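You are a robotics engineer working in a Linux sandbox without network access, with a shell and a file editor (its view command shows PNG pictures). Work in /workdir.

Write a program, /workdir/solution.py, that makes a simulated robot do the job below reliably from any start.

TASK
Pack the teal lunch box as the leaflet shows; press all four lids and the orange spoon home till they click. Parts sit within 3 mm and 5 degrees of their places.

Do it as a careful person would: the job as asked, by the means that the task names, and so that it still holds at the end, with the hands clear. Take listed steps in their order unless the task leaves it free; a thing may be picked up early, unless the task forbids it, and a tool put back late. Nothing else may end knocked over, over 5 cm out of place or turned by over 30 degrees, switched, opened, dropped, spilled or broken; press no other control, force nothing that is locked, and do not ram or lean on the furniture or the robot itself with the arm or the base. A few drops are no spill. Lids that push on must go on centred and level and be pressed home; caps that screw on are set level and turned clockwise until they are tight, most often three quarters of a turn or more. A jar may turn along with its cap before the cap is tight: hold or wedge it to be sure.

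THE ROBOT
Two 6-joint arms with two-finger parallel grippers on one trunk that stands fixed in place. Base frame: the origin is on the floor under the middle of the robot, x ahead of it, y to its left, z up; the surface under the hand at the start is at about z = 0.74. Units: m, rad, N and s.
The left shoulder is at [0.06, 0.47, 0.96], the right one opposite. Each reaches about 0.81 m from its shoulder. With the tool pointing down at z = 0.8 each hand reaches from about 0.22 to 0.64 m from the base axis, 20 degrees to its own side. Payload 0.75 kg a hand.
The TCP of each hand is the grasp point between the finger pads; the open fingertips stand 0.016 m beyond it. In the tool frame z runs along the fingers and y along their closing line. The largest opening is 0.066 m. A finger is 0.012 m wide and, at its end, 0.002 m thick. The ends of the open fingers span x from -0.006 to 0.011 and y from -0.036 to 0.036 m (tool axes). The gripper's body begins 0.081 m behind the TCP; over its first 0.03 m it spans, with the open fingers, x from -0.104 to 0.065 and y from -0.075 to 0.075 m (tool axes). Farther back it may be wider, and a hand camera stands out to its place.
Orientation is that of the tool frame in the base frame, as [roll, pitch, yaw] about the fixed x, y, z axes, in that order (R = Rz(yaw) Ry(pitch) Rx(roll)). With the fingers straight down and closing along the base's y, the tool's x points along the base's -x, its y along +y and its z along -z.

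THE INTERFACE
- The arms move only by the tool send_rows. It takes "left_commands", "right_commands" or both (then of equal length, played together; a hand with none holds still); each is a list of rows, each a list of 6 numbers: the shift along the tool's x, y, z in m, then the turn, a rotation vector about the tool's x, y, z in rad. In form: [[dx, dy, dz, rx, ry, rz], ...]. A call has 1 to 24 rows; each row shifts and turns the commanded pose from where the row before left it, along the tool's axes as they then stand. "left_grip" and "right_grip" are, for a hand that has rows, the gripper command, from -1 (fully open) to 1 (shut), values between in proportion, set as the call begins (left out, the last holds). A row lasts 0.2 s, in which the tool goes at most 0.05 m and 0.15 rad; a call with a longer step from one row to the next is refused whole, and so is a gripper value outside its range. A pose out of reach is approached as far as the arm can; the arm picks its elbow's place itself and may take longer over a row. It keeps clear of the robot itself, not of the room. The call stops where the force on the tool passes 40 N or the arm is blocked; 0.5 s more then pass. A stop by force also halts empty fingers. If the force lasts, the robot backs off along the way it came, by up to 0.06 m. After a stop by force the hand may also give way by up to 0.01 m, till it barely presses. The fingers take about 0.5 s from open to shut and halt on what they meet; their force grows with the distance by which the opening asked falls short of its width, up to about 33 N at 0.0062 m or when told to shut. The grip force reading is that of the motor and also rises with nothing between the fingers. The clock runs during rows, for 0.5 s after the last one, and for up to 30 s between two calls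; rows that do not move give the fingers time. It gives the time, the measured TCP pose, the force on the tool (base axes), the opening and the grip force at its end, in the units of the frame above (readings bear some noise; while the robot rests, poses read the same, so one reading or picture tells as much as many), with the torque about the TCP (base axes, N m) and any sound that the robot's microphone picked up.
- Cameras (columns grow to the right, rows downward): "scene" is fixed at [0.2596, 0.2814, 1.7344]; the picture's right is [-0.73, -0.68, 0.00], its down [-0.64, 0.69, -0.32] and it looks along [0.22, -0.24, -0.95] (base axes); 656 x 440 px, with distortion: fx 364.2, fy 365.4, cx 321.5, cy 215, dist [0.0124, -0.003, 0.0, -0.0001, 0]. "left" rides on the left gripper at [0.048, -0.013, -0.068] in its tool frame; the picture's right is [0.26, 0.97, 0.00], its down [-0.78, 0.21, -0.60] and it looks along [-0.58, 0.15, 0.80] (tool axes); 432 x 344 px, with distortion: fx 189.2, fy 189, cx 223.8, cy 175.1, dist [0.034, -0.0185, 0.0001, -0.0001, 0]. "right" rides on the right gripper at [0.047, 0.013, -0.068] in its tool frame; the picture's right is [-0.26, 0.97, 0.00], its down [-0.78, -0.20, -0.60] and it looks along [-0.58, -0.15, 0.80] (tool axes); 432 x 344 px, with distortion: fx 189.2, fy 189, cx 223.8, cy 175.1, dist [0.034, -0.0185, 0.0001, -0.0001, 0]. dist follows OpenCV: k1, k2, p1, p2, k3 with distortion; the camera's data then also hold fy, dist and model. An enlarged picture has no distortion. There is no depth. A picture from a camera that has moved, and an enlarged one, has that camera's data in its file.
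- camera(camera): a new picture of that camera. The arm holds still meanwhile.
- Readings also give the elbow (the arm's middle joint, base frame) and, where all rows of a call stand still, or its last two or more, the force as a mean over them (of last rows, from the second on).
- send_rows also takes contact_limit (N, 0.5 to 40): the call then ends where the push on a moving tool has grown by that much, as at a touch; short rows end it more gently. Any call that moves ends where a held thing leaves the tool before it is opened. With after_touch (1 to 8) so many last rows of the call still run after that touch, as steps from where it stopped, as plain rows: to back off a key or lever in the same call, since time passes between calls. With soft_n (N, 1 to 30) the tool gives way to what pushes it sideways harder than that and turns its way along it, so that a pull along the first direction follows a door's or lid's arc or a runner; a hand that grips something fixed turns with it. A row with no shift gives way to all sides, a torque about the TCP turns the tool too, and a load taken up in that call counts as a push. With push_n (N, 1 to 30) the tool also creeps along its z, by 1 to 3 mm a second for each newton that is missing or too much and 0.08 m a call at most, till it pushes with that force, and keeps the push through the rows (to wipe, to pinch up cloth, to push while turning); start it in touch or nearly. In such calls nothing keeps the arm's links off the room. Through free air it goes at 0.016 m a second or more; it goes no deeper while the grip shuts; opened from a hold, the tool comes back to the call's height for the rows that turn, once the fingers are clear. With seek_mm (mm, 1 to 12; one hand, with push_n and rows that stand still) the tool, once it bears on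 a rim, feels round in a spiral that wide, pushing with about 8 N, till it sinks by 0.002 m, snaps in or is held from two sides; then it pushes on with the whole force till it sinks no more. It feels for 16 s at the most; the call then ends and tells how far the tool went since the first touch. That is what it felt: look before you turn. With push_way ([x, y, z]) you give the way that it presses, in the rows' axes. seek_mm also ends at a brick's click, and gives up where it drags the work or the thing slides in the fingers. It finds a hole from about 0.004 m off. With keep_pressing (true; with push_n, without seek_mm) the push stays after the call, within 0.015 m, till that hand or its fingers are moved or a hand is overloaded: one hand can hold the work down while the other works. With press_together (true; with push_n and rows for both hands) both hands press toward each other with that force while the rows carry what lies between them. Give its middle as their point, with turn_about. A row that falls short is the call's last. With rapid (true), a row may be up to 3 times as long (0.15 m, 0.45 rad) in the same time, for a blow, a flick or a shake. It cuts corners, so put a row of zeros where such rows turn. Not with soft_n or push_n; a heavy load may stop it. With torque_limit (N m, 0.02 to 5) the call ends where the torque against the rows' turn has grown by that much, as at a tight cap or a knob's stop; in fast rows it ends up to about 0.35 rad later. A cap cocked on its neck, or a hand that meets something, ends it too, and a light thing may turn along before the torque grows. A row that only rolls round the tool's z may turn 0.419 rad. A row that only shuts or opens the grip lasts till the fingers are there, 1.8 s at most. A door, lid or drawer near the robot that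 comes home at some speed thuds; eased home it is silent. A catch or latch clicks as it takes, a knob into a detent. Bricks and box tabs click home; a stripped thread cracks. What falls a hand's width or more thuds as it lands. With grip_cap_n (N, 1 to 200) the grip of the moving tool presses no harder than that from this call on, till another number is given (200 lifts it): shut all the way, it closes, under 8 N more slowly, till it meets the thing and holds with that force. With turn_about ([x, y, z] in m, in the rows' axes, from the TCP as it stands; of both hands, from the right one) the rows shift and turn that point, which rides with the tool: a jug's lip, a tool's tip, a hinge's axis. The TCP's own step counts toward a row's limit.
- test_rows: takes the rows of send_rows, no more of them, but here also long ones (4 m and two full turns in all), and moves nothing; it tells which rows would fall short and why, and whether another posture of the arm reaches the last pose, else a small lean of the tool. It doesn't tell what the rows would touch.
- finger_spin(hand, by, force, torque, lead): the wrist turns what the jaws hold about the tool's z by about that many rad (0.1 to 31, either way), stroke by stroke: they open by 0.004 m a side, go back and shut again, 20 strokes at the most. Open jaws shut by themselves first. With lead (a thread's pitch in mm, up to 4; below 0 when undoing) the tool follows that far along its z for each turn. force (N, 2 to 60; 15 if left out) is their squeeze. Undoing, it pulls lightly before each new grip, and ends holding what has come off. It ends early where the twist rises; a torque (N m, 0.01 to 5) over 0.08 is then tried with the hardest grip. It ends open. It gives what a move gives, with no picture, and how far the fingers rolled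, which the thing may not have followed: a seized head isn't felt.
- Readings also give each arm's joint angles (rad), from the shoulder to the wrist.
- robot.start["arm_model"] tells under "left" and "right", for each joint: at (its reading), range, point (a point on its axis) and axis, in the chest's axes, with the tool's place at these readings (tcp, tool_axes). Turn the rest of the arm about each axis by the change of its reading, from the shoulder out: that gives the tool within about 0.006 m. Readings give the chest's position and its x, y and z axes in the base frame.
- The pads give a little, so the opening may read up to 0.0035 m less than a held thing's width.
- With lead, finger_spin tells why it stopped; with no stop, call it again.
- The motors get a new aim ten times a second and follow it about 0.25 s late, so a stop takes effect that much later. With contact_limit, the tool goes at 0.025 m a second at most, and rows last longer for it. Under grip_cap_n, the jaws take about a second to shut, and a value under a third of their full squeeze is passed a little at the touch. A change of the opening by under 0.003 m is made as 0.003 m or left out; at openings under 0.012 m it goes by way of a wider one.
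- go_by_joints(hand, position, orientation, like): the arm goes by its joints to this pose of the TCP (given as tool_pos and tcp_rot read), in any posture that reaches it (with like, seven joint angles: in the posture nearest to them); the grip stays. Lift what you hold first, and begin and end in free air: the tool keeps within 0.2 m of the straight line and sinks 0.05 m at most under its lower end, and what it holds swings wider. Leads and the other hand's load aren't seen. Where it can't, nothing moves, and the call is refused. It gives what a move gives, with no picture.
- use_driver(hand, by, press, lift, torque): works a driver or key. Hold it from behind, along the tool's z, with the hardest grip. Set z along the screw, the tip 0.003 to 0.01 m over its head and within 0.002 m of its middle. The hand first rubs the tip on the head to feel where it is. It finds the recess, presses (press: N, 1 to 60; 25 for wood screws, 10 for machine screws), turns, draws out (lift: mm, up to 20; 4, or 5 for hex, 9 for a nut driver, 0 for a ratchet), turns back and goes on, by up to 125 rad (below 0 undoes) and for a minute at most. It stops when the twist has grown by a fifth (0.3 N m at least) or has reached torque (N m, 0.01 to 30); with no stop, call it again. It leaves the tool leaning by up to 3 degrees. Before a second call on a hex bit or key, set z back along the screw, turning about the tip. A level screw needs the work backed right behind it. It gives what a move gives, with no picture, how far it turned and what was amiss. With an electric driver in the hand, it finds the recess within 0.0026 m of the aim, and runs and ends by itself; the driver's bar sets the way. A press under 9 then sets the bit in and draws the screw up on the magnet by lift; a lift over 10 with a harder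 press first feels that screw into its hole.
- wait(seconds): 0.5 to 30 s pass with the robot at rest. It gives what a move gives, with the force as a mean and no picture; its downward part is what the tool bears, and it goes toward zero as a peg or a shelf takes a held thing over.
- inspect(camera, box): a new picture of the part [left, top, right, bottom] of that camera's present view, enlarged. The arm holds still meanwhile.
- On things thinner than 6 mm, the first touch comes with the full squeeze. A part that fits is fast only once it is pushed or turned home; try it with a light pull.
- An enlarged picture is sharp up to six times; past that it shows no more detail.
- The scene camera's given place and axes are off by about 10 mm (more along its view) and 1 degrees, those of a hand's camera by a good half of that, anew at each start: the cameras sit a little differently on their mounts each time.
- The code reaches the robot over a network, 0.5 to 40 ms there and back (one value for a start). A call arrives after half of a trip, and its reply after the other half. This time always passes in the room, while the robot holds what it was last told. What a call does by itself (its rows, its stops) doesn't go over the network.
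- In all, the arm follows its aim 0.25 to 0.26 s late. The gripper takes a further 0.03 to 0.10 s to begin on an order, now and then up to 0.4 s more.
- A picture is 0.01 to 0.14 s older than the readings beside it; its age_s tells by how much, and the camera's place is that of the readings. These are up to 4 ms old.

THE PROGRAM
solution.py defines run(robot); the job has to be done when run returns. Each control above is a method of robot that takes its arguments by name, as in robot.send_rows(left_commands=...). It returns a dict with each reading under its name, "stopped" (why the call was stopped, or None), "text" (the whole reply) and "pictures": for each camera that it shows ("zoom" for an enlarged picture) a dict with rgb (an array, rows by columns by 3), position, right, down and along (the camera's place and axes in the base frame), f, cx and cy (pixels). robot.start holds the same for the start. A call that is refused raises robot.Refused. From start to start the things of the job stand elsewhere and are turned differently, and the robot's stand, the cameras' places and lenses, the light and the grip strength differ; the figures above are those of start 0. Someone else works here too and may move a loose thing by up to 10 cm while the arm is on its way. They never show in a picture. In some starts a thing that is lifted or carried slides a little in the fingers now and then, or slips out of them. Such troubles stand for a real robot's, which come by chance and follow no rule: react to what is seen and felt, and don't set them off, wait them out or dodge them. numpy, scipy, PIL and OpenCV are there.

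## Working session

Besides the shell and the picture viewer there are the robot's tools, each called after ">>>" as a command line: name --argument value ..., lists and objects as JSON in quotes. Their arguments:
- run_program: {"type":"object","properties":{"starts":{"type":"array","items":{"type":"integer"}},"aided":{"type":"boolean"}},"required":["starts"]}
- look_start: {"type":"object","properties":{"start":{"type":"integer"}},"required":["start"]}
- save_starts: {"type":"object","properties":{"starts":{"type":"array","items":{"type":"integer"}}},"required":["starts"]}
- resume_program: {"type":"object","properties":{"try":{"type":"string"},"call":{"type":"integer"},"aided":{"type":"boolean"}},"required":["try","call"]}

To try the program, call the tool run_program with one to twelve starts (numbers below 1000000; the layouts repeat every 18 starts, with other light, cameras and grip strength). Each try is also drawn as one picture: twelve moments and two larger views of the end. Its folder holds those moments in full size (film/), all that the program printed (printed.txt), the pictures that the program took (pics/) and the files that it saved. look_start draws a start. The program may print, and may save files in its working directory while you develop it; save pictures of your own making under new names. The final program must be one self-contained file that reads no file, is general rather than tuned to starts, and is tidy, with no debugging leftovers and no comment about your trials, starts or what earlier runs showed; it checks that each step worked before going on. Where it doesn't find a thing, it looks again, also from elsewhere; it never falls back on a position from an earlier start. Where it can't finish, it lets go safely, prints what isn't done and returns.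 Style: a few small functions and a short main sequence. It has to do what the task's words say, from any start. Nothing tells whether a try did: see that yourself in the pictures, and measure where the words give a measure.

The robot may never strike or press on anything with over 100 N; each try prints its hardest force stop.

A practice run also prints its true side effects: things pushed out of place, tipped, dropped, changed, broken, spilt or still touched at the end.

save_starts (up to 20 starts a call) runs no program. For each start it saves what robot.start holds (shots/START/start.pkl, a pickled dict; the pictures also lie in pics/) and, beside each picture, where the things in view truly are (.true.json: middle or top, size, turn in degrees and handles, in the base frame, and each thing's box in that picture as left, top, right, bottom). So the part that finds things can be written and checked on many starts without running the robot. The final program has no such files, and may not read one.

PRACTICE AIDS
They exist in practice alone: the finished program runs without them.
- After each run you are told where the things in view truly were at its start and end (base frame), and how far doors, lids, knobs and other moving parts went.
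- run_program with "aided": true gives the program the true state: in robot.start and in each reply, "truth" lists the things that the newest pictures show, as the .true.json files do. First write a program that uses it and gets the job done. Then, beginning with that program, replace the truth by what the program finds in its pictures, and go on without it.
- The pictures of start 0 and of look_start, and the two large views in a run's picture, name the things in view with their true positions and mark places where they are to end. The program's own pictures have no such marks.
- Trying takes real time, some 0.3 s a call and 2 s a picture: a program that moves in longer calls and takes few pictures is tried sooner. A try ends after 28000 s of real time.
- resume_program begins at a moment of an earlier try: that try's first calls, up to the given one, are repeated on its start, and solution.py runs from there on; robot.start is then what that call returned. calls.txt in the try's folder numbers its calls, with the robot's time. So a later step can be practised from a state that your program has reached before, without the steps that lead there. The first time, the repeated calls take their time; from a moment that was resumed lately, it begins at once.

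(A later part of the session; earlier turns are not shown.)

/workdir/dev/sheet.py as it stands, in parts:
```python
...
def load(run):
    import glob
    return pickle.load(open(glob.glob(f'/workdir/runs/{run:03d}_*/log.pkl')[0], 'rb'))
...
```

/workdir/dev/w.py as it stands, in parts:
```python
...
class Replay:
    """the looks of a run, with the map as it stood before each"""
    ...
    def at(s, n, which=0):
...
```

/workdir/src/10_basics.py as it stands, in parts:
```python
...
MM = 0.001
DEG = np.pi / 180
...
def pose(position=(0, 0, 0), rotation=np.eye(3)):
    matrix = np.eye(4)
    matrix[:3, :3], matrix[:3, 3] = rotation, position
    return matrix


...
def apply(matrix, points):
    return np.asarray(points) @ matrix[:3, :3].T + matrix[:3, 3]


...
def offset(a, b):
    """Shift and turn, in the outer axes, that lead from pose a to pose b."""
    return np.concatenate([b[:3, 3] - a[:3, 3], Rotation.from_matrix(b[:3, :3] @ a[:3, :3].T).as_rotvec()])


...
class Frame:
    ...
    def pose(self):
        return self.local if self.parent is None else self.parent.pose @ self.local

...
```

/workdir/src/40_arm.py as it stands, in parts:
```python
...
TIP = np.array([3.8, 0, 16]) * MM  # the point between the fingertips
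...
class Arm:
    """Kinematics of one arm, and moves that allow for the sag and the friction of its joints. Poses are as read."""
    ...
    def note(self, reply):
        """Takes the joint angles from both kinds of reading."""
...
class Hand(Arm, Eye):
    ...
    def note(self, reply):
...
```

```bash
cd /workdir; cat >> dev/w.py <<'EOF'
def track(run, lo, hi, side, spot=TIP, frame=None):
    """the read pose after each call, against the first, in the box's axes"""
    R = Replay(run); n = max(x[0] for x in R.S if x[0] <= lo); b = R.at(n, -1)[0]; h = getattr(b, side); A = b.box.pose[:3, :3]; first = None
    if h.load is not None and spot is TIP: spot = apply(h.load.local, h.load.middle)
    for i in range(lo - 1, hi):
        nm, kw, r, _ = R.L[i]
        if side + '_tool_pos' not in r: continue
        Arm.note(h, r); m = h.read @ pose(spot)
        if first is None: first = m; q0 = h.q
        o = offset(first, m); print(i + 1, nm[:4], len(kw.get(side + '_commands', [])), o[:3] @ A / MM, o[3:] @ A / DEG, 'dq', np.round((h.q - q0) * 1000).astype(int), 'F', np.array(r[side + '_force']) @ A, round(r[side + '_grip_width'] / MM, 1), r.get('heard') or '')
EOF
./p <<'EOF'
from w import *
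track('019_start2',58,69,'right')
EOF
./lg 019_start3 60 125 -v; ./lg 019_start16 55 100 -v; ./lg 019_start4 60 110 -v
```

```text
59 send 2 [0. 0. 0.] [0. 0. 0.] dq [0 0 0 0 0 0] F [ 2.93 -2.68  0.2 ] 1.8 
60 send 1 [ 4.37 -4.68 -4.69] [-0.68 -0.36 -0.12] dq [ 0 -7 28  6 -8 -2] F [-5.12  3.23 -0.9 ] 1.8 
61 send 2 [ 3.87  2.99 -3.92] [-0.05 -0.18 -0.47] dq [-7  2  9 -1 -8 -1] F [ 2.9  -3.88  1.5 ] 1.8 
62 send 2 [  4.34   4.35 -11.59] [ 0.09 -0.85 -0.62] dq [ -5  18   3 -12 -12   8] F [ 3.94 -2.4   2.  ] 1.8 
63 send 1 [  4.45   4.41 -16.65] [ 0.33 -1.57 -0.72] dq [ -1  28  -3 -27 -12  21] F [ 4.83 -2.92  2.4 ] 1.8 
64 send 2 [  4.84   4.99 -23.26] [ 0.25 -2.15 -0.51] dq [  0  44 -13 -33  -9  21] F [ 8.13 -2.91  6.9 ] 1.8 
65 send 2 [  4.43   5.41 -26.16] [ 0.47 -2.05 -0.61] dq [  1  47  -9 -35 -21  22] F [ 4.43  1.19 17.9 ] 1.8 
68 send 6 [ 0.91 -5.38  7.71] [ 0.45 -3.26  1.07] dq [ 22   1 -52 -58  84  38] F [ 0.52  0.89 -4.3 ] 1.8 
69 send 7 [ 7.83 -2.7  21.74] [ 0.34 -6.53 -0.55] dq [  29   -4 -110 -107  186  100] F [ 0.88 -0.72 -1.5 ] 1.8 
60 swoop travel r [-2.7 -0.9 -3 -0.3 0.4 0]
62 look l [-5.9 -4.7 -0.7 0.1 0.5 0.4] r [-0.8 -2.8 -0.2 -0.5 -0.8 -0.3] tealunbox:.72/186 londiv:.82/116
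62 in hand [-32.4 -0.1 81.3] [179.7 34.9 0] in box [0 8.2 89.2 0 1.8 -0.5] true [0.4 6 83] yaw 0 tilt [2] map-true [0.3 0.2 0.3]
62 choose_seat -> (0, np.float64(0)) cpu 0
65 swoop 3 [0.2 -0.7 -0.7 0.1 0 0.1] dq [0.9 3.2 -1.9]
67 look l [0.1 -0.2 -0.5 0 0 -0.1] r [-0.1 0.2 -1.4 0.2 -0.2 0.1] tealunbox:.76/208 londiv:.84/130
67 in hand [-32.1 -0.2 80.6] [179.9 34.8 0.1] in box [-1.6 12.8 67.2 0.3 2.8 0.2] true [-1.3 10.1 61] yaw 1 tilt [3] map-true [0.8 0.6 0.3]
71 swoop 4 [1.9 1.6 2.8 0.1 -0.9 0.6] dq [-7 3.4 -7.3]
72 swoop 1 [1.7 -0.9 -0.9 0.1 -0.7 0.2] dq [-0.1 -8.8 -13.7]
74 swoop 2 [-0.6 1.7 -0.5 0.2 0 -0.1] dq [3.4 -5.9 0.3]
75 swoop 1 [0.7 -1.9 -0.5 -0.1 0 -0.2] dq [-0.3 -3.5 -0.4]
77 look l [0 0 -0.2 0 -0.1 0] r [0 -0.1 0.1 0.1 0 0] tealunbox:.75/211 londiv:.82/130
77 in hand [-31.8 -0.4 80.7] [-180 35 0.3] in box [-0.3 13.4 65.7 0.1 2.3 -0.3] true [-0.3 10.1 60] yaw 1 tilt [3] map-true [0.9 1.3 -0.3]
78 swoop 1 [0.1 -0.5 0.3 -0.1 -0.3 -0.1] dq [-4.3 -7.5 0.6]
80 look l [0.1 0 -0.1 0 0 0] r [-0.2 -0.1 0 0 0 0.1] tealunbox:.76/210 londiv:.83/130
80 in hand [-31.4 -0.6 80.8] [-179.9 35.1 0.4] in box [-1.7 12.4 66.3 0.4 2.3 -0.1] true [-2.4 9.2 61] yaw 1 tilt [3] map-true [1.6 1 -0.6]
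83 lower False [4.8 -1.8 51.7 2.5 0.1 0.2]
85 look l [0.1 0 0 0 0 0] r [-0.2 0 0.2 0 -0.1 0.1] tealunbox:.68/246 londiv:.86/123
85 in hand [-31.4 -0.9 80.8] [-179.8 35.1 0.7] in box [0.9 17.4 54.7 0.1 2.4 -0.1] true [1 14 49] yaw 1 tilt [3] map-true [0.9 1.4 -0.3]
85 TROUBLE long divider: the long divider did not go down on to its seat
86 deliver long divider
86 choose_seat -> (0, np.float64(0)) cpu 0
87 swoop travel r [-2.8 -1.7 -4.7 -0.5 0.6 0.2]
89 look l [-0.1 0.2 0.2 0 0 0] r [0.3 -0.6 0.7 -0.1 0.2 0] tealunbox:.73/197 londiv:.82/125
89 in hand [-31.8 -0.9 81.5] [-180 35.1 0.6] in box [-0.9 8.7 89.6 -0.9 1.9 0.3] true [-0.6 6.1 84] yaw 1 tilt [2] map-true [0.5 1 -0.3]
89 choose_seat -> (0, np.float64(0)) cpu 0
91 swoop 2 [-0.7 1 1.6 0.3 -0.3 0.4] dq [3.9 1.6 -8.8]
93 look l [0 -0.1 0 0 0 0] r [0 0.1 -1.1 0.1 -0.1 0] tealunbox:.77/205 londiv:.84/131
93 in hand [-31.3 -1 80.9] [-179.8 35.3 0.7] in box [-3.2 12.3 69.4 0.5 2.8 0.4] true [-3.4 8.3 64] yaw 1 tilt [3] map-true [1.4 1.8 -0.5]
95 swoop 2 [-0.3 0.3 0.3 0.2 0.4 -0.5] dq [6.7 -6.1 5.7]
97 look l [0 -0.1 0 0 0 0] r [0 0 0.2 0 -0.1 0] tealunbox:.76/208 londiv:.84/133
97 in hand [-31.1 -1.1 80.8] [-179.8 35.3 0.8] in box [-3 12.3 66.9 -0.3 2.7 -0.6] true [-3.4 9.3 62] yaw 1 tilt [3] map-true [1.4 1.2 -1.1]
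105 lower False [3.4 1.9 14.7 0 -0.3 0.2]
107 look l [0 -0.2 0 0.1 -0.1 -0.1] r [0.1 -0.3 0.1 -0.1 0.1 0.3] tealunbox:.68/244 londiv:.65/88
107 in hand [-30.8 -1.2 80.6] [-179.7 35.3 1.2] in box [1.3 14.4 17.5 -0.1 -0.1 -0.7] true [0 11.1 12] yaw 0 tilt [0] map-true [1.3 1.4 -0.4]
107 TROUBLE long divider: the long divider did not go down on to its seat
108 deliver long divider
108 choose_seat -> (0, np.float64(0)) cpu 0
109 swoop travel r [-3.3 -1.3 -4 -0.4 0.8 -0.1]
111 look l [-0.3 0.7 0.9 -0.1 0.1 0.1] r [0.2 -0.3 -0.1 0.1 0 0] tealunbox:.68/203 londiv:.80/121
111 in hand [-31.3 -1.2 81.4] [-179.8 35.5 0.8] in box [-1.8 8.5 89.8 -0.7 2.1 0.1] true [-2.5 6.2 84] yaw 1 tilt [3] map-true [1.5 0.5 -0.1]
111 choose_seat -> (0, np.float64(0)) cpu 0
114 swoop 3 [-0.9 -2.5 0.2 0.2 -0.1 0.2] dq [8.2 -2.5 -13.6]
117 swoop 3 [0.6 1.6 0.5 0.4 0.4 -0.7] dq [8.2 -5.4 9.2]
119 look l [0.2 -0.1 -0.2 0 0 0] r [-0.4 0.2 -0.9 0.1 -0.2 0.1] tealunbox:.77/206 londiv:.82/130
119 in hand [-31.1 -1.2 80.9] [-179.8 35.5 0.9] in box [-4.1 12.7 68.6 -0.2 3 -0.6] true [-4.2 9.4 63] yaw 0 tilt [3] map-true [1.3 1.4 -0.3]
121 swoop 2 [1.6 1 0.4 -0.2 -0.5 -0.1] dq [-11.4 -1.9 7.7]
123 swoop 2 [2.3 0.5 1.6 0.1 -0.1 -0.2] dq [-1.6 2.9 4.6]
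124 swoop 1 [1.5 -1.4 0.2 -0.2 0 -0.3] dq [-4.5 -2.4 5.6]
125 swoop 1 [-1.8 0.7 0.9 -0.1 0.1 0] dq [-4.2 0.8 7.5]
57 swoop 3 [1.5 0.4 0.3 0.3 -0.3 0] dq [3.1 -3.2 -5.7]
59 look l [-0.1 0 -0.1 -0.2 0 0] r [0.4 0.6 -0.5 0 -0.1 0] tealunbox:.66/180 londiv:.83/113
59 in hand [-20.5 -0.6 84.7] [-179.5 43 0.6] in box [-2.1 14.8 68.1 0.6 2.5 -0.3] true [-1.6 12.5 61] yaw 0 tilt [3] map-true [0.5 0 1.1]
61 swoop 2 [0.4 -0.4 -0.8 -0.1 -0.5 0.1] dq [-5.6 -5.2 -3.3]
63 look l [-0.1 0 -0.2 0 0 0] r [0.1 0 -0.1 0 0 0] tealunbox:.61/199 londiv:.86/114
63 in hand [-20.1 -0.8 84.3] [-179.3 43.3 0.8] in box [-1.5 13.4 65.3 0.5 2 -0.1] true [-1.8 11.6 59] yaw 0 tilt [2] map-true [1.1 -0.3 0.3]
66 swoop 3 [1.1 1 1.2 0.3 -0.3 0] dq [4 -3.9 -7]
67 swoop 1 [1.1 -0.2 -0.3 0.1 -0.4 0] dq [0.5 -5.7 -7.3]
68 swoop 1 [-0.3 0.3 0.3 0.1 -0.3 0.3] dq [-1.2 1 -5.3]
70 look l [0 0 -0.2 0 0 0] r [-0.1 -0.1 0.1 0.1 0 0] tealunbox:.63/192 londiv:.87/111
70 in hand [-19.6 -1 84.4] [-179.1 43.4 0.9] in box [-2.6 12.5 66.5 0.4 2.5 0.2] true [-3 10.8 60] yaw 1 tilt [3] map-true [1.4 -0.4 0.5]
76 lower False [2.3 -1 30.1 0.1 -0.2 0.3]
78 look l [0 -0.1 0 0 0 -0.1] r [0 -0.4 -0.6 0.4 0.2 0.2] tealunbox:.64/221 londiv:.68/105
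78 in hand [-22.4 -0.9 81.9] [-179.5 40.2 1.2] in box [2.4 12.6 39.1 -0.4 3.6 -0.5] true [0.9 9 35] yaw 1 tilt [5] map-true [2.9 1.8 -1.8]
78 TROUBLE long divider: the long divider did not go down on to its seat
79 deliver long divider
79 choose_seat -> (0, np.float64(0)) cpu 0
80 swoop travel r [-2.2 -3.7 -6.1 -0.9 0.4 0.2]
82 look l [-1.4 0.7 0.5 0 0 0.1] r [-0.5 0.4 0.9 -0.1 0.3 0.4] tealunbox:.68/170 londiv:.82/107
82 in hand [-25.3 -1.3 82.5] [-179.1 38.5 1.1] in box [-7 8.1 89.8 -0.5 3.3 -0.2] true [-7 5.6 84] yaw 1 tilt [4] map-true [1.3 0.7 -0.1]
82 choose_seat -> (0, np.float64(0)) cpu 0
86 swoop 4 [-1.6 0.2 -0.5 0.1 0 0.4] dq [3.2 4.5 -6]
88 look l [0 -0.2 0 0 -0.1 0] r [-0.1 0.4 -0.4 -0.1 0 -0.1] tealunbox:.62/195 londiv:.84/114
88 in hand [-25.3 -1.3 82.3] [-179 38.6 1.2] in box [-3.4 10.9 67.8 0.2 2.5 0.3] true [-3.4 7.9 62] yaw 1 tilt [3] map-true [1.1 1 -0.1]
89 swoop 1 [1 -0.8 -0.3 0 -0.1 -0.1] dq [0.6 -4.3 -3.3]
90 swoop 1 [-0.7 0 0.3 0.1 0 0.2] dq [2.3 1.6 -3.3]
92 look l [0.1 -0.2 0 0 0 0] r [0 0.1 0 -0.1 -0.1 0] tealunbox:.62/195 londiv:.83/111
92 in hand [-25.5 -1.3 82.2] [-179 38.4 1.1] in box [-2.9 11.9 66.7 0.1 2.6 0.2] true [-2.2 8.7 61] yaw 1 tilt [3] map-true [0.4 1.2 -0.2]
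60 lower True [-5.4 -2.4 -3.1 0.2 1.5 -0.9]
61 creep 1 [1.1 -0.6 0.7]
62 grip r 0 -> 2 28
63 deliver long divider
63 choose_seat -> (0, np.float64(0)) cpu 0
64 swoop travel r [1 -4.6 -6.9 -1 0 -0.1]
66 look l [-2.7 -4.8 5 0.1 0.1 0.1] r [2.8 -0.8 -0.8 -0.2 1 -0.3] tealunbox:.71/164 londiv:.81/104
66 in hand [-42 0 74.6] [-179.7 24.5 0.1] in box [4 14.1 83 -0.7 0.8 -0.1] true [4.6 10.8 78] yaw 0 tilt [0] map-true [-0.3 1.6 -0.9]
66 choose_seat -> (0, np.float64(0)) cpu 0
70 swoop 4 [1.8 -0.2 -0.1 0.1 -0.1 -0.3] dq [-1.1 -0.5 4.3]
72 look l [0 -0.1 0 0.1 0 0] r [0.3 -0.1 0.2 0.1 0 0] tealunbox:.64/182 londiv:.82/126
72 in hand [-41.5 -0.3 75.1] [-179.5 24.8 0.2] in box [-1.8 15.1 68.2 0.2 2.5 -0.5] true [-1.4 11.1 63] yaw -1 tilt [2] map-true [0.6 1.9 -0.8]
75 swoop 3 [0.6 -0.8 0.5 0.1 -0.1 -0.2] dq [-0.9 -4.8 1.8]
76 swoop 1 [-1.5 -0.1 -0.4 -0.1 0 0] dq [-1.5 -4.5 2.1]
77 swoop 1 [-1.4 1 0 0 0.3 -0.2] dq [1.3 1.6 6.8]
78 swoop 1 [0.9 0.1 -0.6 0.1 0 -0.3] dq [1.6 -4.9 2.3]
80 look l [0.1 -0.1 -0.3 0 0 0] r [0 -0.2 0.1 0.1 0 0] tealunbox:.63/201 londiv:.80/126
80 in hand [-41.4 -0.4 75.5] [-179.4 24.8 0.2] in box [-2.8 13.4 65.5 0 2.6 -0.2] true [-1.5 9.1 61] yaw 0 tilt [2] map-true [-0.2 2.3 -1.5]
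89 lower False [0.5 -1.2 8 -0.4 -0.2 -0.2]
91 look l [0.4 -0.6 -0.6 0.1 0.1 0] r [2.3 -0.3 -3 0.4 -0.1 0] tealunbox:.61/200 londiv:.38/81
91 in hand [-42.2 -0.6 74.3] [-179.1 25 1.1] in box [-1.9 17 9.6 0.3 -0.2 -0.2] true [-3.6 10.1 25] yaw 1 tilt [15] map-true [1.7 4.7 -21.3]
91 SLID [-8.2 0.2 -17 -0.4 -13 0]
91 look l [0.9 -1.2 -0.7 0.6 0 -0.1] r [-3.8 -1.9 1.9 0.5 -1 -0.3] tealunbox:.61/200 londiv:.79/103
91 in hand [-53.6 -0.8 61.3] [179.8 12 1] in box [-7 13.2 29.5 0.1 13.9 -0.4] true [-3.6 10.1 25] yaw 1 tilt [15] map-true [2.2 1 -2.1]
91 TROUBLE long divider: the long divider did not go down on to its seat
92 deliver long divider
92 choose_seat -> (0, np.float64(0)) cpu 0
93 swoop travel r [1.9 -3.4 -9.1 -1.4 -0.1 -0.5]
95 look l [-0.2 0.6 0.4 0 -0.1 -0.1] r [-2 0.4 3.4 -1.7 1.2 0.5] tealunbox:.71/166 londiv:.87/108
95 in hand [-56.7 -1.2 61.2] [180 9.9 0.8] in box [-0.4 11.4 86.1 -0.9 1.6 0.2] true [-0.7 10 80] yaw 1 tilt [2] map-true [0.9 -0.3 0.2]
95 choose_seat -> (0, np.float64(0)) cpu 0
97 swoop 2 [2.9 2.9 1.5 0.7 -0.1 -0.6] dq [2.5 2.1 9.4]
99 swoop 2 [0.3 2.5 2.5 0.7 -0.3 0.1] dq [2.6 -6.7 -1.2]
100 swoop 1 [-0.3 1.3 2.1 0.5 -0.1 0] dq [3.3 -3 0.6]
102 look l [0 0 -0.1 0 0 0] r [0.1 -0.1 -0.4 -0.2 0 0] tealunbox:.69/173 londiv:.85/123
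102 in hand [-56.7 -1.3 61] [-179.8 9.9 0.8] in box [-3.8 12.6 70.5 0.3 2.8 -0.1] true [-2.6 10.1 64] yaw 1 tilt [3] map-true [0 0.3 0.5]
103 swoop 1 [0.7 -0.6 -1 -0.2 -0.2 0] dq [-4.8 -1.2 1]
104 swoop 1 [0.7 0.1 -0.4 -0.1 -0.2 -0.1] dq [-4.6 -2.8 2.6]
105 swoop 1 [0.7 -0.3 0.4 0.1 -0.2 -0.1] dq [-2.9 -6.2 1.3]
106 swoop 1 [-1.2 0.1 -0.4 -0.2 -0.1 0.1] dq [-4.8 1 3]
108 look l [0 0 -0.1 0 0 0] r [0.1 0 -0.1 -0.1 0 0] tealunbox:.68/205 londiv:.85/123
108 in hand [-56.5 -1.4 61.1] [-179.7 10.1 0.9] in box [-2.4 11.8 65.5 0.2 2.1 0] true [-1.7 9.1 59] yaw 1 tilt [3] map-true [0.1 0.6 0.6]
```

```bash
cd /workdir; ./p <<'EOF'
from w import *
for r,a,b_ in (('019_start3',81,84),('019_start3',98,106),('019_start16',71,77),('019_start4',81,90)):
    print(r); track(r,a,b_,'right')
EOF
for s in 5 7 13 14; do echo == $s; ./lg 019_start$s 40 110 | grep -A3 -B3 'lower' | grep -v look| head -24; done
```

```text
019_start3
81 send 2 [0. 0. 0.] [0. 0. 0.] dq [0 0 0 0 0 0] F [ 1.97 -3.7   1.1 ] 1.8 
82 send 1 [ 4.35 -2.7  -4.78] [-0.46 -0.48  0.04] dq [-3 -6 22  2 -2 -7] F [-4.54  4.13 -2.2 ] 1.8 
83 send 2 [ 3.8   6.41 -6.37] [-0.01  0.14 -0.1 ] dq [-13  18 -11  10   1 -19] F [ 3.27 -3.81  3.  ] 1.8 
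019_start3
98 send 2 [0. 0. 0.] [0. 0. 0.] dq [0 0 0 0 0 0] F [ 3.59 -3.64  1.2 ] 1.8 
99 send 1 [ 6.6  -0.67 -0.39] [ 0.2  -0.45  0.46] dq [ -8 -14  23  -2   3 -18] F [-4.87  3.86 -2.1 ] 1.8 
100 send 2 [ 6.12  1.15 -9.09] [ 0.19 -0.57  0.53] dq [ -9   7  11   2  -2 -26] F [ 2.03 -4.2  -0.1 ] 1.8 
101 send 2 [  5.2    1.33 -16.38] [ 0.59 -1.43  0.66] dq [ -3  21   0 -19  -7 -15] F [ 2.48 -3.64  0.9 ] 1.8 
102 send 1 [  4.7    1.59 -19.23] [ 0.77 -2.02  0.53] dq [  1  26  -7 -36  -9   0] F [ 4.25 -4.1   1.2 ] 1.8 
103 send 2 [  4.14   2.21 -28.65] [ 0.53 -2.6   0.46] dq [  3  48 -23 -45  -9   9] F [ 4.13 -5.4   1.3 ] 1.8 
104 send 2 [  3.16   2.81 -37.1 ] [ 0.27 -2.98  0.47] dq [  4  70 -41 -50  -8  14] F [ 4.14 -3.09  1.9 ] 1.8 
105 send 2 [  1.32   4.01 -41.2 ] [ 0.76 -2.57  0.48] dq [  5  80 -41 -38 -24  -3] F [ 2.68 -0.34  1.3 ] 1.8 
019_start16
71 send 2 [0. 0. 0.] [0. 0. 0.] dq [0 0 0 0 0 0] F [ 3.54 -3.76  0.6 ] 1.8 
72 send 1 [ 4.41 -1.   -3.55] [-0.34 -0.3  -0.03] dq [ -5  -6  20   4  -2 -10] F [-5.11  6.11 -1.1 ] 1.8 
73 send 2 [ 4.47  0.07 -5.45] [-0.35 -0.26  0.22] dq [ -7   5   6   4   5 -12] F [ 3.89 -4.03 -0.4 ] 1.8 
74 send 2 [  3.59   0.14 -12.13] [ 0.12 -1.5   0.33] dq [  0  17 -11 -28   3   9] F [ 3.73 -5.33  2.2 ] 1.8 
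75 send 1 [  3.97   1.24 -18.22] [ 0.44 -2.4   0.47] dq [  3  30 -28 -51   5  21] F [ 5.01 -5.58  2.7 ] 1.8 
76 send 2 [  3.47   2.35 -22.22] [ 0.31 -2.33  0.25] dq [  2  41 -35 -47   1  21] F [ 8.17 -6.11  6.2 ] 1.8 
019_start4
81 send 2 [0. 0. 0.] [0. 0. 0.] dq [0 0 0 0 0 0] F [ 3.7  -2.08 -0.1 ] 1.9 
82 send 1 [ 4.27 -3.42 -6.04] [-0.29 -0.49  0.21] dq [  0  -6  28   3 -10  -9] F [-6.17  2.9  -1.8 ] 1.9 
83 send 2 [ 0.83  1.08 -5.03] [0.22 0.08 0.07] dq [ -2   5   9   3 -16 -10] F [ 3.57 -2.78  0.5 ] 1.9 
84 send 2 [  1.04   3.16 -10.57] [ 0.94 -0.48  0.1 ] dq [  1  15   4 -15 -23  -3] F [ 3.08 -2.45  2.  ] 1.9 
85 send 1 [  1.86   1.8  -16.06] [ 0.63 -1.57  0.06] dq [  5  28 -12 -31  -5  14] F [ 2.97 -2.85  1.3 ] 1.9 
86 send 2 [  2.57   1.4  -27.49] [-0.1  -2.27 -0.19] dq [  5  52 -24 -32   0  20] F [ 4.88 -2.64  0.8 ] 1.9 
87 send 2 [  2.83  -1.31 -39.09] [-0.04 -2.32 -0.07] dq [  8  63  -5 -26 -30  11] F [-1.43  1.47  4.  ] 1.9 
88 send 2 [  2.16  -0.61 -45.12] [ 0.12 -2.32 -0.29] dq [ 10  74  -4 -28 -44  13] F [-0.86  0.74  4.5 ] 1.9 
89 send 2 [  2.58  -0.35 -47.86] [ 0.22 -2.44 -0.02] dq [  9  79  -6 -28 -45   6] F [ 8.32 -3.91 13.  ] 1.9 
== 5
42 choose_grip -> ('[-20 0 31.9] [-24 0 180]', '[-24 0 180]') cpu 0.1
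54 lower True [-1.8 0.5 -2.6 0.1 0.8 0.1]
57 creep 3 [-1 0.5 -1.1]
58 grip r 0 -> 1.8 31.9
59 deliver long divider
--
66  in box [-1.9 13.4 68 0.4 2.5 0.5] tilt [3] map-true [-0.7 -0.7 1]
71  in box [-2.5 12.7 66.8 0.1 2.5 -0.6] tilt [3] map-true [-0.4 -0.3 1.8]
80 lower True [-0.3 -1.4 2.1 -1.4 0.1 0.2]
82  in box [0.2 12.5 4.8 0.3 -0.4 -0.1] tilt [0] map-true [0.1 0.3 0.9]
--
89 choose_grip -> ('[0 0 31] [-12 -5 0]', '[-12 0 0]') cpu 0.2
100 lower True [1.1 1.6 -0.8 0.2 0.2 -0.6]
101 creep 1 [-0.1 1 -1.6]
102 grip r 0 -> 1.8 31.6
104 deliver short divider
== 7
52 choose_grip -> ('[-20 0 31.9] [-24 0 0]', '[-24 0 0]') cpu 0.1
61 lower True [0.6 0.7 0 0.3 -0.1 -0.1]
62 grip r 0 -> 1.8 32.7
63 deliver long divider
63 choose_seat -> (0, np.float64(0)) cpu 0
--
77  in box [-1.7 13.4 68.8 0.3 2.1 0.2] tilt [2] map-true [-0.4 -0.8 0.8]
80  in box [-2.7 12.1 65.6 -0.3 2.4 -0.1] tilt [2] map-true [-0.4 -0.7 0.7]
89 lower True [-0.5 0 2 -0.3 0.1 0.2]
91  in box [-1.1 12.7 5.2 -0.6 0.1 -0.2] tilt [0] map-true [-0.8 -0.1 1.3]
--
98 choose_grip -> ('[0 0 31] [-12 0 180]', '[-12 0 180]') cpu 0.2
109 lower True [-0.2 1.3 -1.1 0.3 0.6 -0.4]
110 grip r 0 -> 1.8 32.8
== 13
40 choose_grip -> ('[65 0 31.9] [-24 0 180]', '[-24 0 180]') cpu 0.1
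52 lower True [-3.8 -0.8 -5.1 -0.1 0.8 -0.1]
54 creep 2 [0 0.7 -1.2]
55 grip r 0 -> 1.7 31.7
56 deliver long divider
--
68  in box [-0.9 12.9 69.4 0.2 2 -0.5] tilt [2] map-true [0.1 1.7 0.5]
72  in box [-3.2 12.8 66.4 -0.2 2.5 -0.4] tilt [2] map-true [0 1.6 0.5]
81 lower True [0.2 -0.4 2 -0.4 0.3 -0.3]
83  in box [-0.1 14 3.5 0.4 -1 -0.9] tilt [0] map-true [-1.3 0.9 -1.4]
--
90 choose_grip -> ('[0 0 32.8] [-35 -5 0]', '[-35 0 0]') cpu 0.2
101 lower True [-0.8 0.8 -1.6 0 0.1 0]
102 grip r 0 -> 1.7 31.5
104 deliver short divider
104 choose_seat -> (0, np.float64(0)) cpu 0
== 14
49 lower True [-3.4 -1.5 -1.9 -0.3 0.2 -0.1]
50 creep 1 [0.4 0.4 0.2]
51 grip r 0 -> 2 29.2
52 deliver long divider
--
61  in box [-0.9 12.3 70.7 -0.6 2 0.5] tilt [2] map-true [-0.7 -0.4 0.8]
69  in box [-2 12.3 65.5 -0.2 2.8 0.5] tilt [2] map-true [-0.5 -0.6 0.6]
78 lower True [-0.2 0.1 1.7 -0.7 -0.5 -0.1]
80  in box [-1.3 12.2 4.4 -0.5 1 -0.1] tilt [0] map-true [-0.4 -0.6 0.5]
--
87 choose_grip -> ('[0 0 31.9] [-24 0 0]', '[-24 0 0]') cpu 0.2
99 lower True [-6.3 0.5 -5.3 -0.3 1 0]
100 creep 1 [0.2 1.5 1.2]
101 grip r 0 -> 2 28.4
102 deliver short divider
```

```bash
cd /workdir; ./lg 019_start16 355 465 -v | cut -c1-220; ./p <<'EOF'
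from w import *
track('019_start16',433,436,'left')
track('019_start16',446,449,'left')
EOF
```

```text
356 grip l 65.9 -> 66 0.1
358 look l [0.1 0.7 0.3 0.2 -0.2 0] r [-0.3 -0.1 -0.1 0 0 0] tealunbox:.72/179 yelquepot:.71/61
358 END yellow queso pot [1 0 0] true [69.6 44.6 -5] yaw 74 tilt [0] map-true [-0.6 0.2 0.4]
358 choose_stand -> (array([392.9, 150.1]), -88, None) cpu 1.2
358 fetch green pot lid
358 choose_grip -> ('[0 0 2.5] [0 0 0]', '5] [0 0 0]') cpu 0.1
359 grip l 65.9 -> 66 0
360 swoop travel l [0.4 -4.1 2.8 -0.8 -0.2 0.1]
361 look l [0 4.9 -3.6 -0.1 0.6 0.4] grepotlid:.87/57
363 swoop 2 [3.4 -0.8 3.7 0 -2.2 -0.5] dq [-4.6 -8.6 -4]
364 swoop 1 [0.5 -0.3 1.3 0 -1.6 -0.5] dq [-4.8 -4.8 -4.3]
365 look l [-0.1 -0.4 0.9 -0.2 -0.2 0] grepotlid:.85/63
368 swoop 3 [1.3 -0.6 0.4 -0.1 -1.6 0] dq [-1.2 -6.4 2.6]
369 grip l 65.9 -> 66 0.1
371 lower True [0.5 -0.8 0.1 0.1 -0.1 0.1]
372 grip l 0 -> 56 33.2
373 deliver green pot lid
373 choose_seat -> (-15, np.float64(0)) cpu 0.1
374 swoop travel l [0.3 3.1 -1.9 0.6 -0.2 -0.1]
376 look l [0.9 6.9 -5.2 1.7 -0.9 1.2] r [0.1 0.2 -0.3 0.1 0.1 0] tealunbox:.80/167 grepotlid:.63/96
376 in hand [4.5 0.4 18.4] [179.5 -0.9 -180] in box [-78.1 47.5 83.4 0.3 2 75.1] true [-76.4 47.7 61] yaw 76 tilt [2] map-true [-1.5 -0.1 -1]
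376 SLID [-1.7 0.5 0.3 0.4 5.7 0]
376 look l [0.1 0 0 0 -0.1 0] r [-0.1 0 -0.1 0 0.1 0.1] tealunbox:.76/170 grepotlid:.71/88
376 in hand [2.8 1 18.8] [179 -6.2 -180] in box [-78.2 49 82.8 -3.5 6.2 75.2] true [-76.4 47.7 61] yaw 76 tilt [2] map-true [-1.6 1.9 -1.6]
376 choose_seat -> (-30, np.float64(0)) cpu 0
378 swoop 2 [-0.3 1.8 -1.6 -1.7 -1.9 0.1] dq [10 -11 -10.6]
380 look l [-1.5 -2.5 2.5 -0.6 0.6 -0.5] r [0.2 0.1 0 0 0.1 0] tealunbox:.70/188 grepotlid:.58/88
380 in hand [2.7 0.7 18.1] [178.4 -6.7 -180] in box [-67.6 44 65.4 -0.9 -2.7 59.4] true [-67.6 41.4 42] yaw 61 tilt [8] map-true [-0.3 2.5 0]
383 swoop 3 [2 -1.2 0.6 -0.6 -1 0.5] dq [-1.9 -6.7 10.2]
386 swoop 3 [0.3 -0.1 0.4 -0.6 -0.7 -0.2] dq [2.8 -3.3 -6]
388 look l [0.5 -1 -0.4 0 0.2 -0.1] r [-0.3 0.3 -0.1 0.1 0 0.2] tealunbox:.69/200 grepotlid:.77/88
388 in hand [4.5 0.2 16.8] [178.3 -2.6 -180] in box [-68 44.4 48.3 2.5 -4.5 59.4] true [-67.5 43.4 24] yaw 61 tilt [7] map-true [-0.7 0.6 0.9]
391 swoop 3 [0.8 -0.9 -0.5 -0.6 -0.6 0.1] dq [3.7 -2 -2]
392 swoop 1 [-0.4 -1 -0.4 -0.5 -0.6 0] dq [2.5 -4 -0.1]
393 swoop 1 [-0.4 -0.6 0.3 -0.6 -0.7 0] dq [2.2 -5.6 0.1]
395 look l [0.6 1.1 -0.8 0.2 -0.4 0.1] r [-0.3 -0.3 0.1 0 0 0] tealunbox:.68/202 grepotlid:.77/91
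395 in hand [4.6 0.2 16.9] [178.6 -1.7 -180] in box [-69.5 46.6 46.7 1.5 -1.6 60] true [-68.4 46.4 23] yaw 61 tilt [3] map-true [-1.1 0 0.3]
397 lower True [0.5 -0.6 2.8 -0.1 -1.2 0.1]
399 look l [0 0.3 -0.2 0.1 -0.1 0] r [-0.1 -0.4 0 0.1 -0.1 0] tealunbox:.73/202 grepotlid:.80/84
399 in hand [4.6 0.3 17.4] [178.5 -1.7 180] in box [-68.7 46.4 36.9 1.1 -0.8 60.1] true [-67.5 45.4 14] yaw 61 tilt [1] map-true [-1.2 0.9 -0.5]
402 press [0.5 0.3 0 0.2 -0.2 0.1] -0.2:7 -0.4:8 -0.2:4
404 grip l 60 -> 60 0.1
407 grip l 65.9 -> 66 0.1
409 look l [0.2 -0.7 1.4 0.3 -0.1 0.3] r [0 0.1 0.1 -0.1 0 0] tealunbox:.71/217 grepotlid:.87/87
409 END green pot lid [0.1 1.7 1] true [-68.4 46.4 14] yaw 60 tilt [0] map-true [-0.4 -0.4 0.6]
409 tamp green pot lid
410 grip l 0 -> 0 25.1
412 swoop 2 [2.6 -0.4 0 -0.5 -1.2 0.3] dq [-6 -2.3 7.9]
413 swoop 1 [0.2 0.4 0.3 -0.5 -1.2 0.1] dq [-5.6 -6.4 6.9]
415 lower True [0.9 -0.2 0.8 0.1 -0.3 0.1]
419 !! {'heard': 'snap'} ['heard: snap']
420 press [0.5 -0.1 -1.5 0 -0.4 -0.1] -0.2:1 -0.4:4 -0.9:10 -1.4:12* -1.4:2
422 grip l 65.9 -> 66 0.1
424 look l [0 -0.5 0 0 0 0] r [0 0.1 0.1 0 0 0] tealunbox:.69/212 grepotlid:.78/87
424 END green pot lid [0 0 0] clicked true [-68.4 46.4 13] yaw 59 tilt [0] map-true [-0.3 -0.5 -0.1]
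424 choose_stand -> (array([393.1, 150.3]), -88, None) cpu 1.1
424 fetch red pot lid
424 choose_grip -> ('[0 0 2.5] [0 0 0]', '5] [0 0 0]') cpu 0.1
425 grip l 65.9 -> 66 0.1
426 swoop travel l [0.5 -0.2 -2 -0.5 0.2 0.5]
427 look l [0.7 9.4 -0.8 0 2.2 -0.3] redpotlid:.89/57
429 swoop 2 [4.3 -0.9 0.1 -0.4 -1.7 0.6] dq [-1 -5.7 11]
431 swoop 2 [1.1 -0.8 0.3 -0.5 -1.5 -0.3] dq [0.7 -8.4 -5]
432 look l [0.1 -0.7 0.7 0.1 -0.1 -0.1] redpotlid:.78/64
433 swoop 1 [0.3 -1.3 -0.3 -0.4 -1.6 -0.3] dq [-0.6 -11.4 -2.4]
434 grip l 65.9 -> 66 0.1
436 lower False [1.4 -1.3 5.4 -0.3 -0.8 -0.3]
436 TROUBLE red pot lid: the fingers met something on their way down to the red pot lid
437 grip l 69 -> 66 0.1
438 choose_stand -> (array([393.1, 150.3]), -88, None) cpu 0.9
438 fetch red pot lid
438 choose_grip -> ('[0 0 2.5] [0 0 0]', '5] [0 0 0]') cpu 0.1
439 grip l 65.9 -> 66 0.1
440 swoop travel l [2.2 -0.7 0.8 -0.3 -0.5 0.2]
441 look l [-0.1 0.6 0.1 0 0.1 0] redpotlid:.89/57
443 swoop 2 [-0.7 -1 -0.7 -0.7 -1.3 0.1] dq [7.9 -10.4 -3.6]
444 look l [0 -0.5 -0.1 0 0 0] redpotlid:.81/63
446 swoop 2 [-0.5 0.3 1.1 -0.5 -1.4 0.3] dq [3.5 -8.3 0.8]
447 grip l 65.9 -> 66 0
449 lower False [2.5 -1.6 5.6 -0.5 -0.4 0]
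449 TROUBLE red pot lid: the fingers met something on their way down to the red pot lid
450 grip l 69 -> 66 0.2
451 choose_stand -> (array([393.1, 150.3]), -88, None) cpu 1.1
451 fetch red pot lid
451 choose_grip -> ('[0 0 2.5] [0 0 0]', '5] [0 0 0]') cpu 0.1
452 grip l 65.9 -> 66 0
453 swoop travel l [-0.8 -1.3 -0.6 -0.3 0.4 0.4]
454 look l [0.3 0.5 -0.2 0 0 0.1] redpotlid:.93/56
456 swoop 2 [4 -1.1 0.1 -0.7 -1.4 0.4] dq [5.8 -0.3 0.6]
458 swoop 2 [-1 0 -0.7 -0.5 -1.1 0.1] dq [3 -6.2 -1.4]
459 look l [-0.1 -0.4 0.3 0 0 0] redpotlid:.82/63
460 swoop 1 [-0.2 -0.5 0.3 -0.6 -1.1 0.1] dq [5.2 -0.8 -1.5]
461 grip l 65.9 -> 66 0
463 lower False [2.6 -1.7 5.8 -0.4 -0.4 0.1]
463 TROUBLE red pot lid: the fingers met something on their way down to the red pot lid
464 grip l 68.8 -> 66 0.2
465 choose_stand -> (array([393.1, 150.3]), -88, None) cpu 1
465 fetch red pot lid
465 choose_grip -> ('[0 0 2.5] [0 0 0]', '5] [0 0 0]') cpu 0.1
433 send 10 [0. 0. 0.] [0. 0. 0.] dq [0 0 0 0 0 0] F [-0.72 -3.38  0.7 ] 66.0 
434 send 3 [0.03 0.16 0.07] [ 0.04 -0.01 -0.  ] dq [0 0 0 0 0 0] F [-0.79 -2.47  0.9 ] 66.0 
435 send 2 [-1.19 -0.33 -8.35] [-0.54  0.47  0.1 ] dq [ 0 22 -8 -6 -2  5] F [-1.52 -3.45  0.2 ] 66.0 
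436 send 1 [-0.02  1.03 -8.73] [-0.73  0.14  0.06] dq [ -1  28 -19   2   4  -1] F [-1.21 -5.96  9.7 ] 66.0 
446 send 11 [0. 0. 0.] [0. 0. 0.] dq [0 0 0 0 0 0] F [-0.3  -2.79 -0.2 ] 66.0 
447 send 3 [0.06 0.04 0.02] [ 0.01 -0.   -0.  ] dq [0 0 0 0 0 0] F [-0.64 -1.28  0.4 ] 66.0 
448 send 2 [ 0.61 -0.74 -7.68] [-0.92  0.1   0.12] dq [  0  24 -14   4   6   0] F [-0.9  -2.87  1.5 ] 66.0 
449 send 2 [ 2.02  2.86 -9.99] [-0.96  0.13 -0.27] dq [  1  39 -36   3  14  -5] F [-2.2  -5.73  8.4 ] 66.0 
```

```bash
cd /workdir; ./show 019_start16 2 365l 432l 444l 019_start3:490l; ./lg 019_start3 483 505 -v | cut -c1-200
```

```text
483 grip l 65.9 -> 66.1 0.1
485 look l [0.2 0.1 0.3 0.1 0 0.1] r [-0.1 -0.1 -0.1 0 0 0] tealunbox:.89/256 grepotlid:.84/93
485 END green pot lid [0 0 0] clicked true [-69 46 13] yaw 113 tilt [0] map-true [-1 -0.1 -0.1]
485 choose_stand -> (array([416.4, 126.3]), -89, None) cpu 1
485 fetch red pot lid
485 choose_grip -> ('[0 0 2.5] [0 0 0]', '5] [0 0 0]') cpu 0.1
486 grip l 65.9 -> 66.1 0
487 swoop travel l [1 -0.8 -2.6 -0.1 -0.1 0.3]
488 look l [1.8 0.2 0.3 -0.9 0.8 -0.5] redpotlid:.81/60
490 swoop 2 [0.9 -0.7 -0.6 -0.3 -1.2 0.1] dq [-2.8 -3.9 4.2]
491 look l [-0.1 0.1 0.1 0.1 0.1 0] redpotlid:.82/67
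492 grip l 65.9 -> 66.1 0
494 lower False [1.9 -0.8 5 0 -0.6 0.4]
494 TROUBLE red pot lid: the fingers met something on their way down to the red pot lid
495 grip l 69.1 -> 65.9 0
496 choose_stand -> (array([416.4, 126.3]), -89, None) cpu 1
496 fetch red pot lid
496 choose_grip -> ('[0 0 3.5] [-12 0 0]', '[-12 0 0]') cpu 0.1
497 grip l 65.9 -> 66.1 0
498 swoop travel l [-0.9 -0.7 -1.7 -0.1 -0.1 -0.3]
499 look l [0.2 1.3 0.6 0.3 -0.1 0] redpotlid:.81/60
502 swoop 3 [0.6 0.5 0.4 -0.3 -1.4 -0.2] dq [-4.5 -6 0.2]
503 look l [0.1 0.2 -0.1 0.1 0 0] redpotlid:.81/66
504 grip l 65.9 -> 66.1 0.1[ WARN:0@0.019] global loadsave.cpp:275 findDecoder imread_('runs/019_start3/v0490l.jpg'): can't open/read file: check file path/integrity
Traceback (most recent call last):
  File "<stdin>", line 7, in <module>
cv2.error: OpenCV(4.12.0) /io/opencv/modules/imgproc/src/resize.cpp:4208: error: (-215:Assertion failed) !ssize.empty() in function 'resize'
```

View /workdir/pics/a.png

```text
The path /workdir/pics/a.png does not exist. Please provide a valid path.
```

```bash
cd /workdir; ./show 019_start16 2 365l 432l 444l 019_start3:491l
```

```text
(no output)
```

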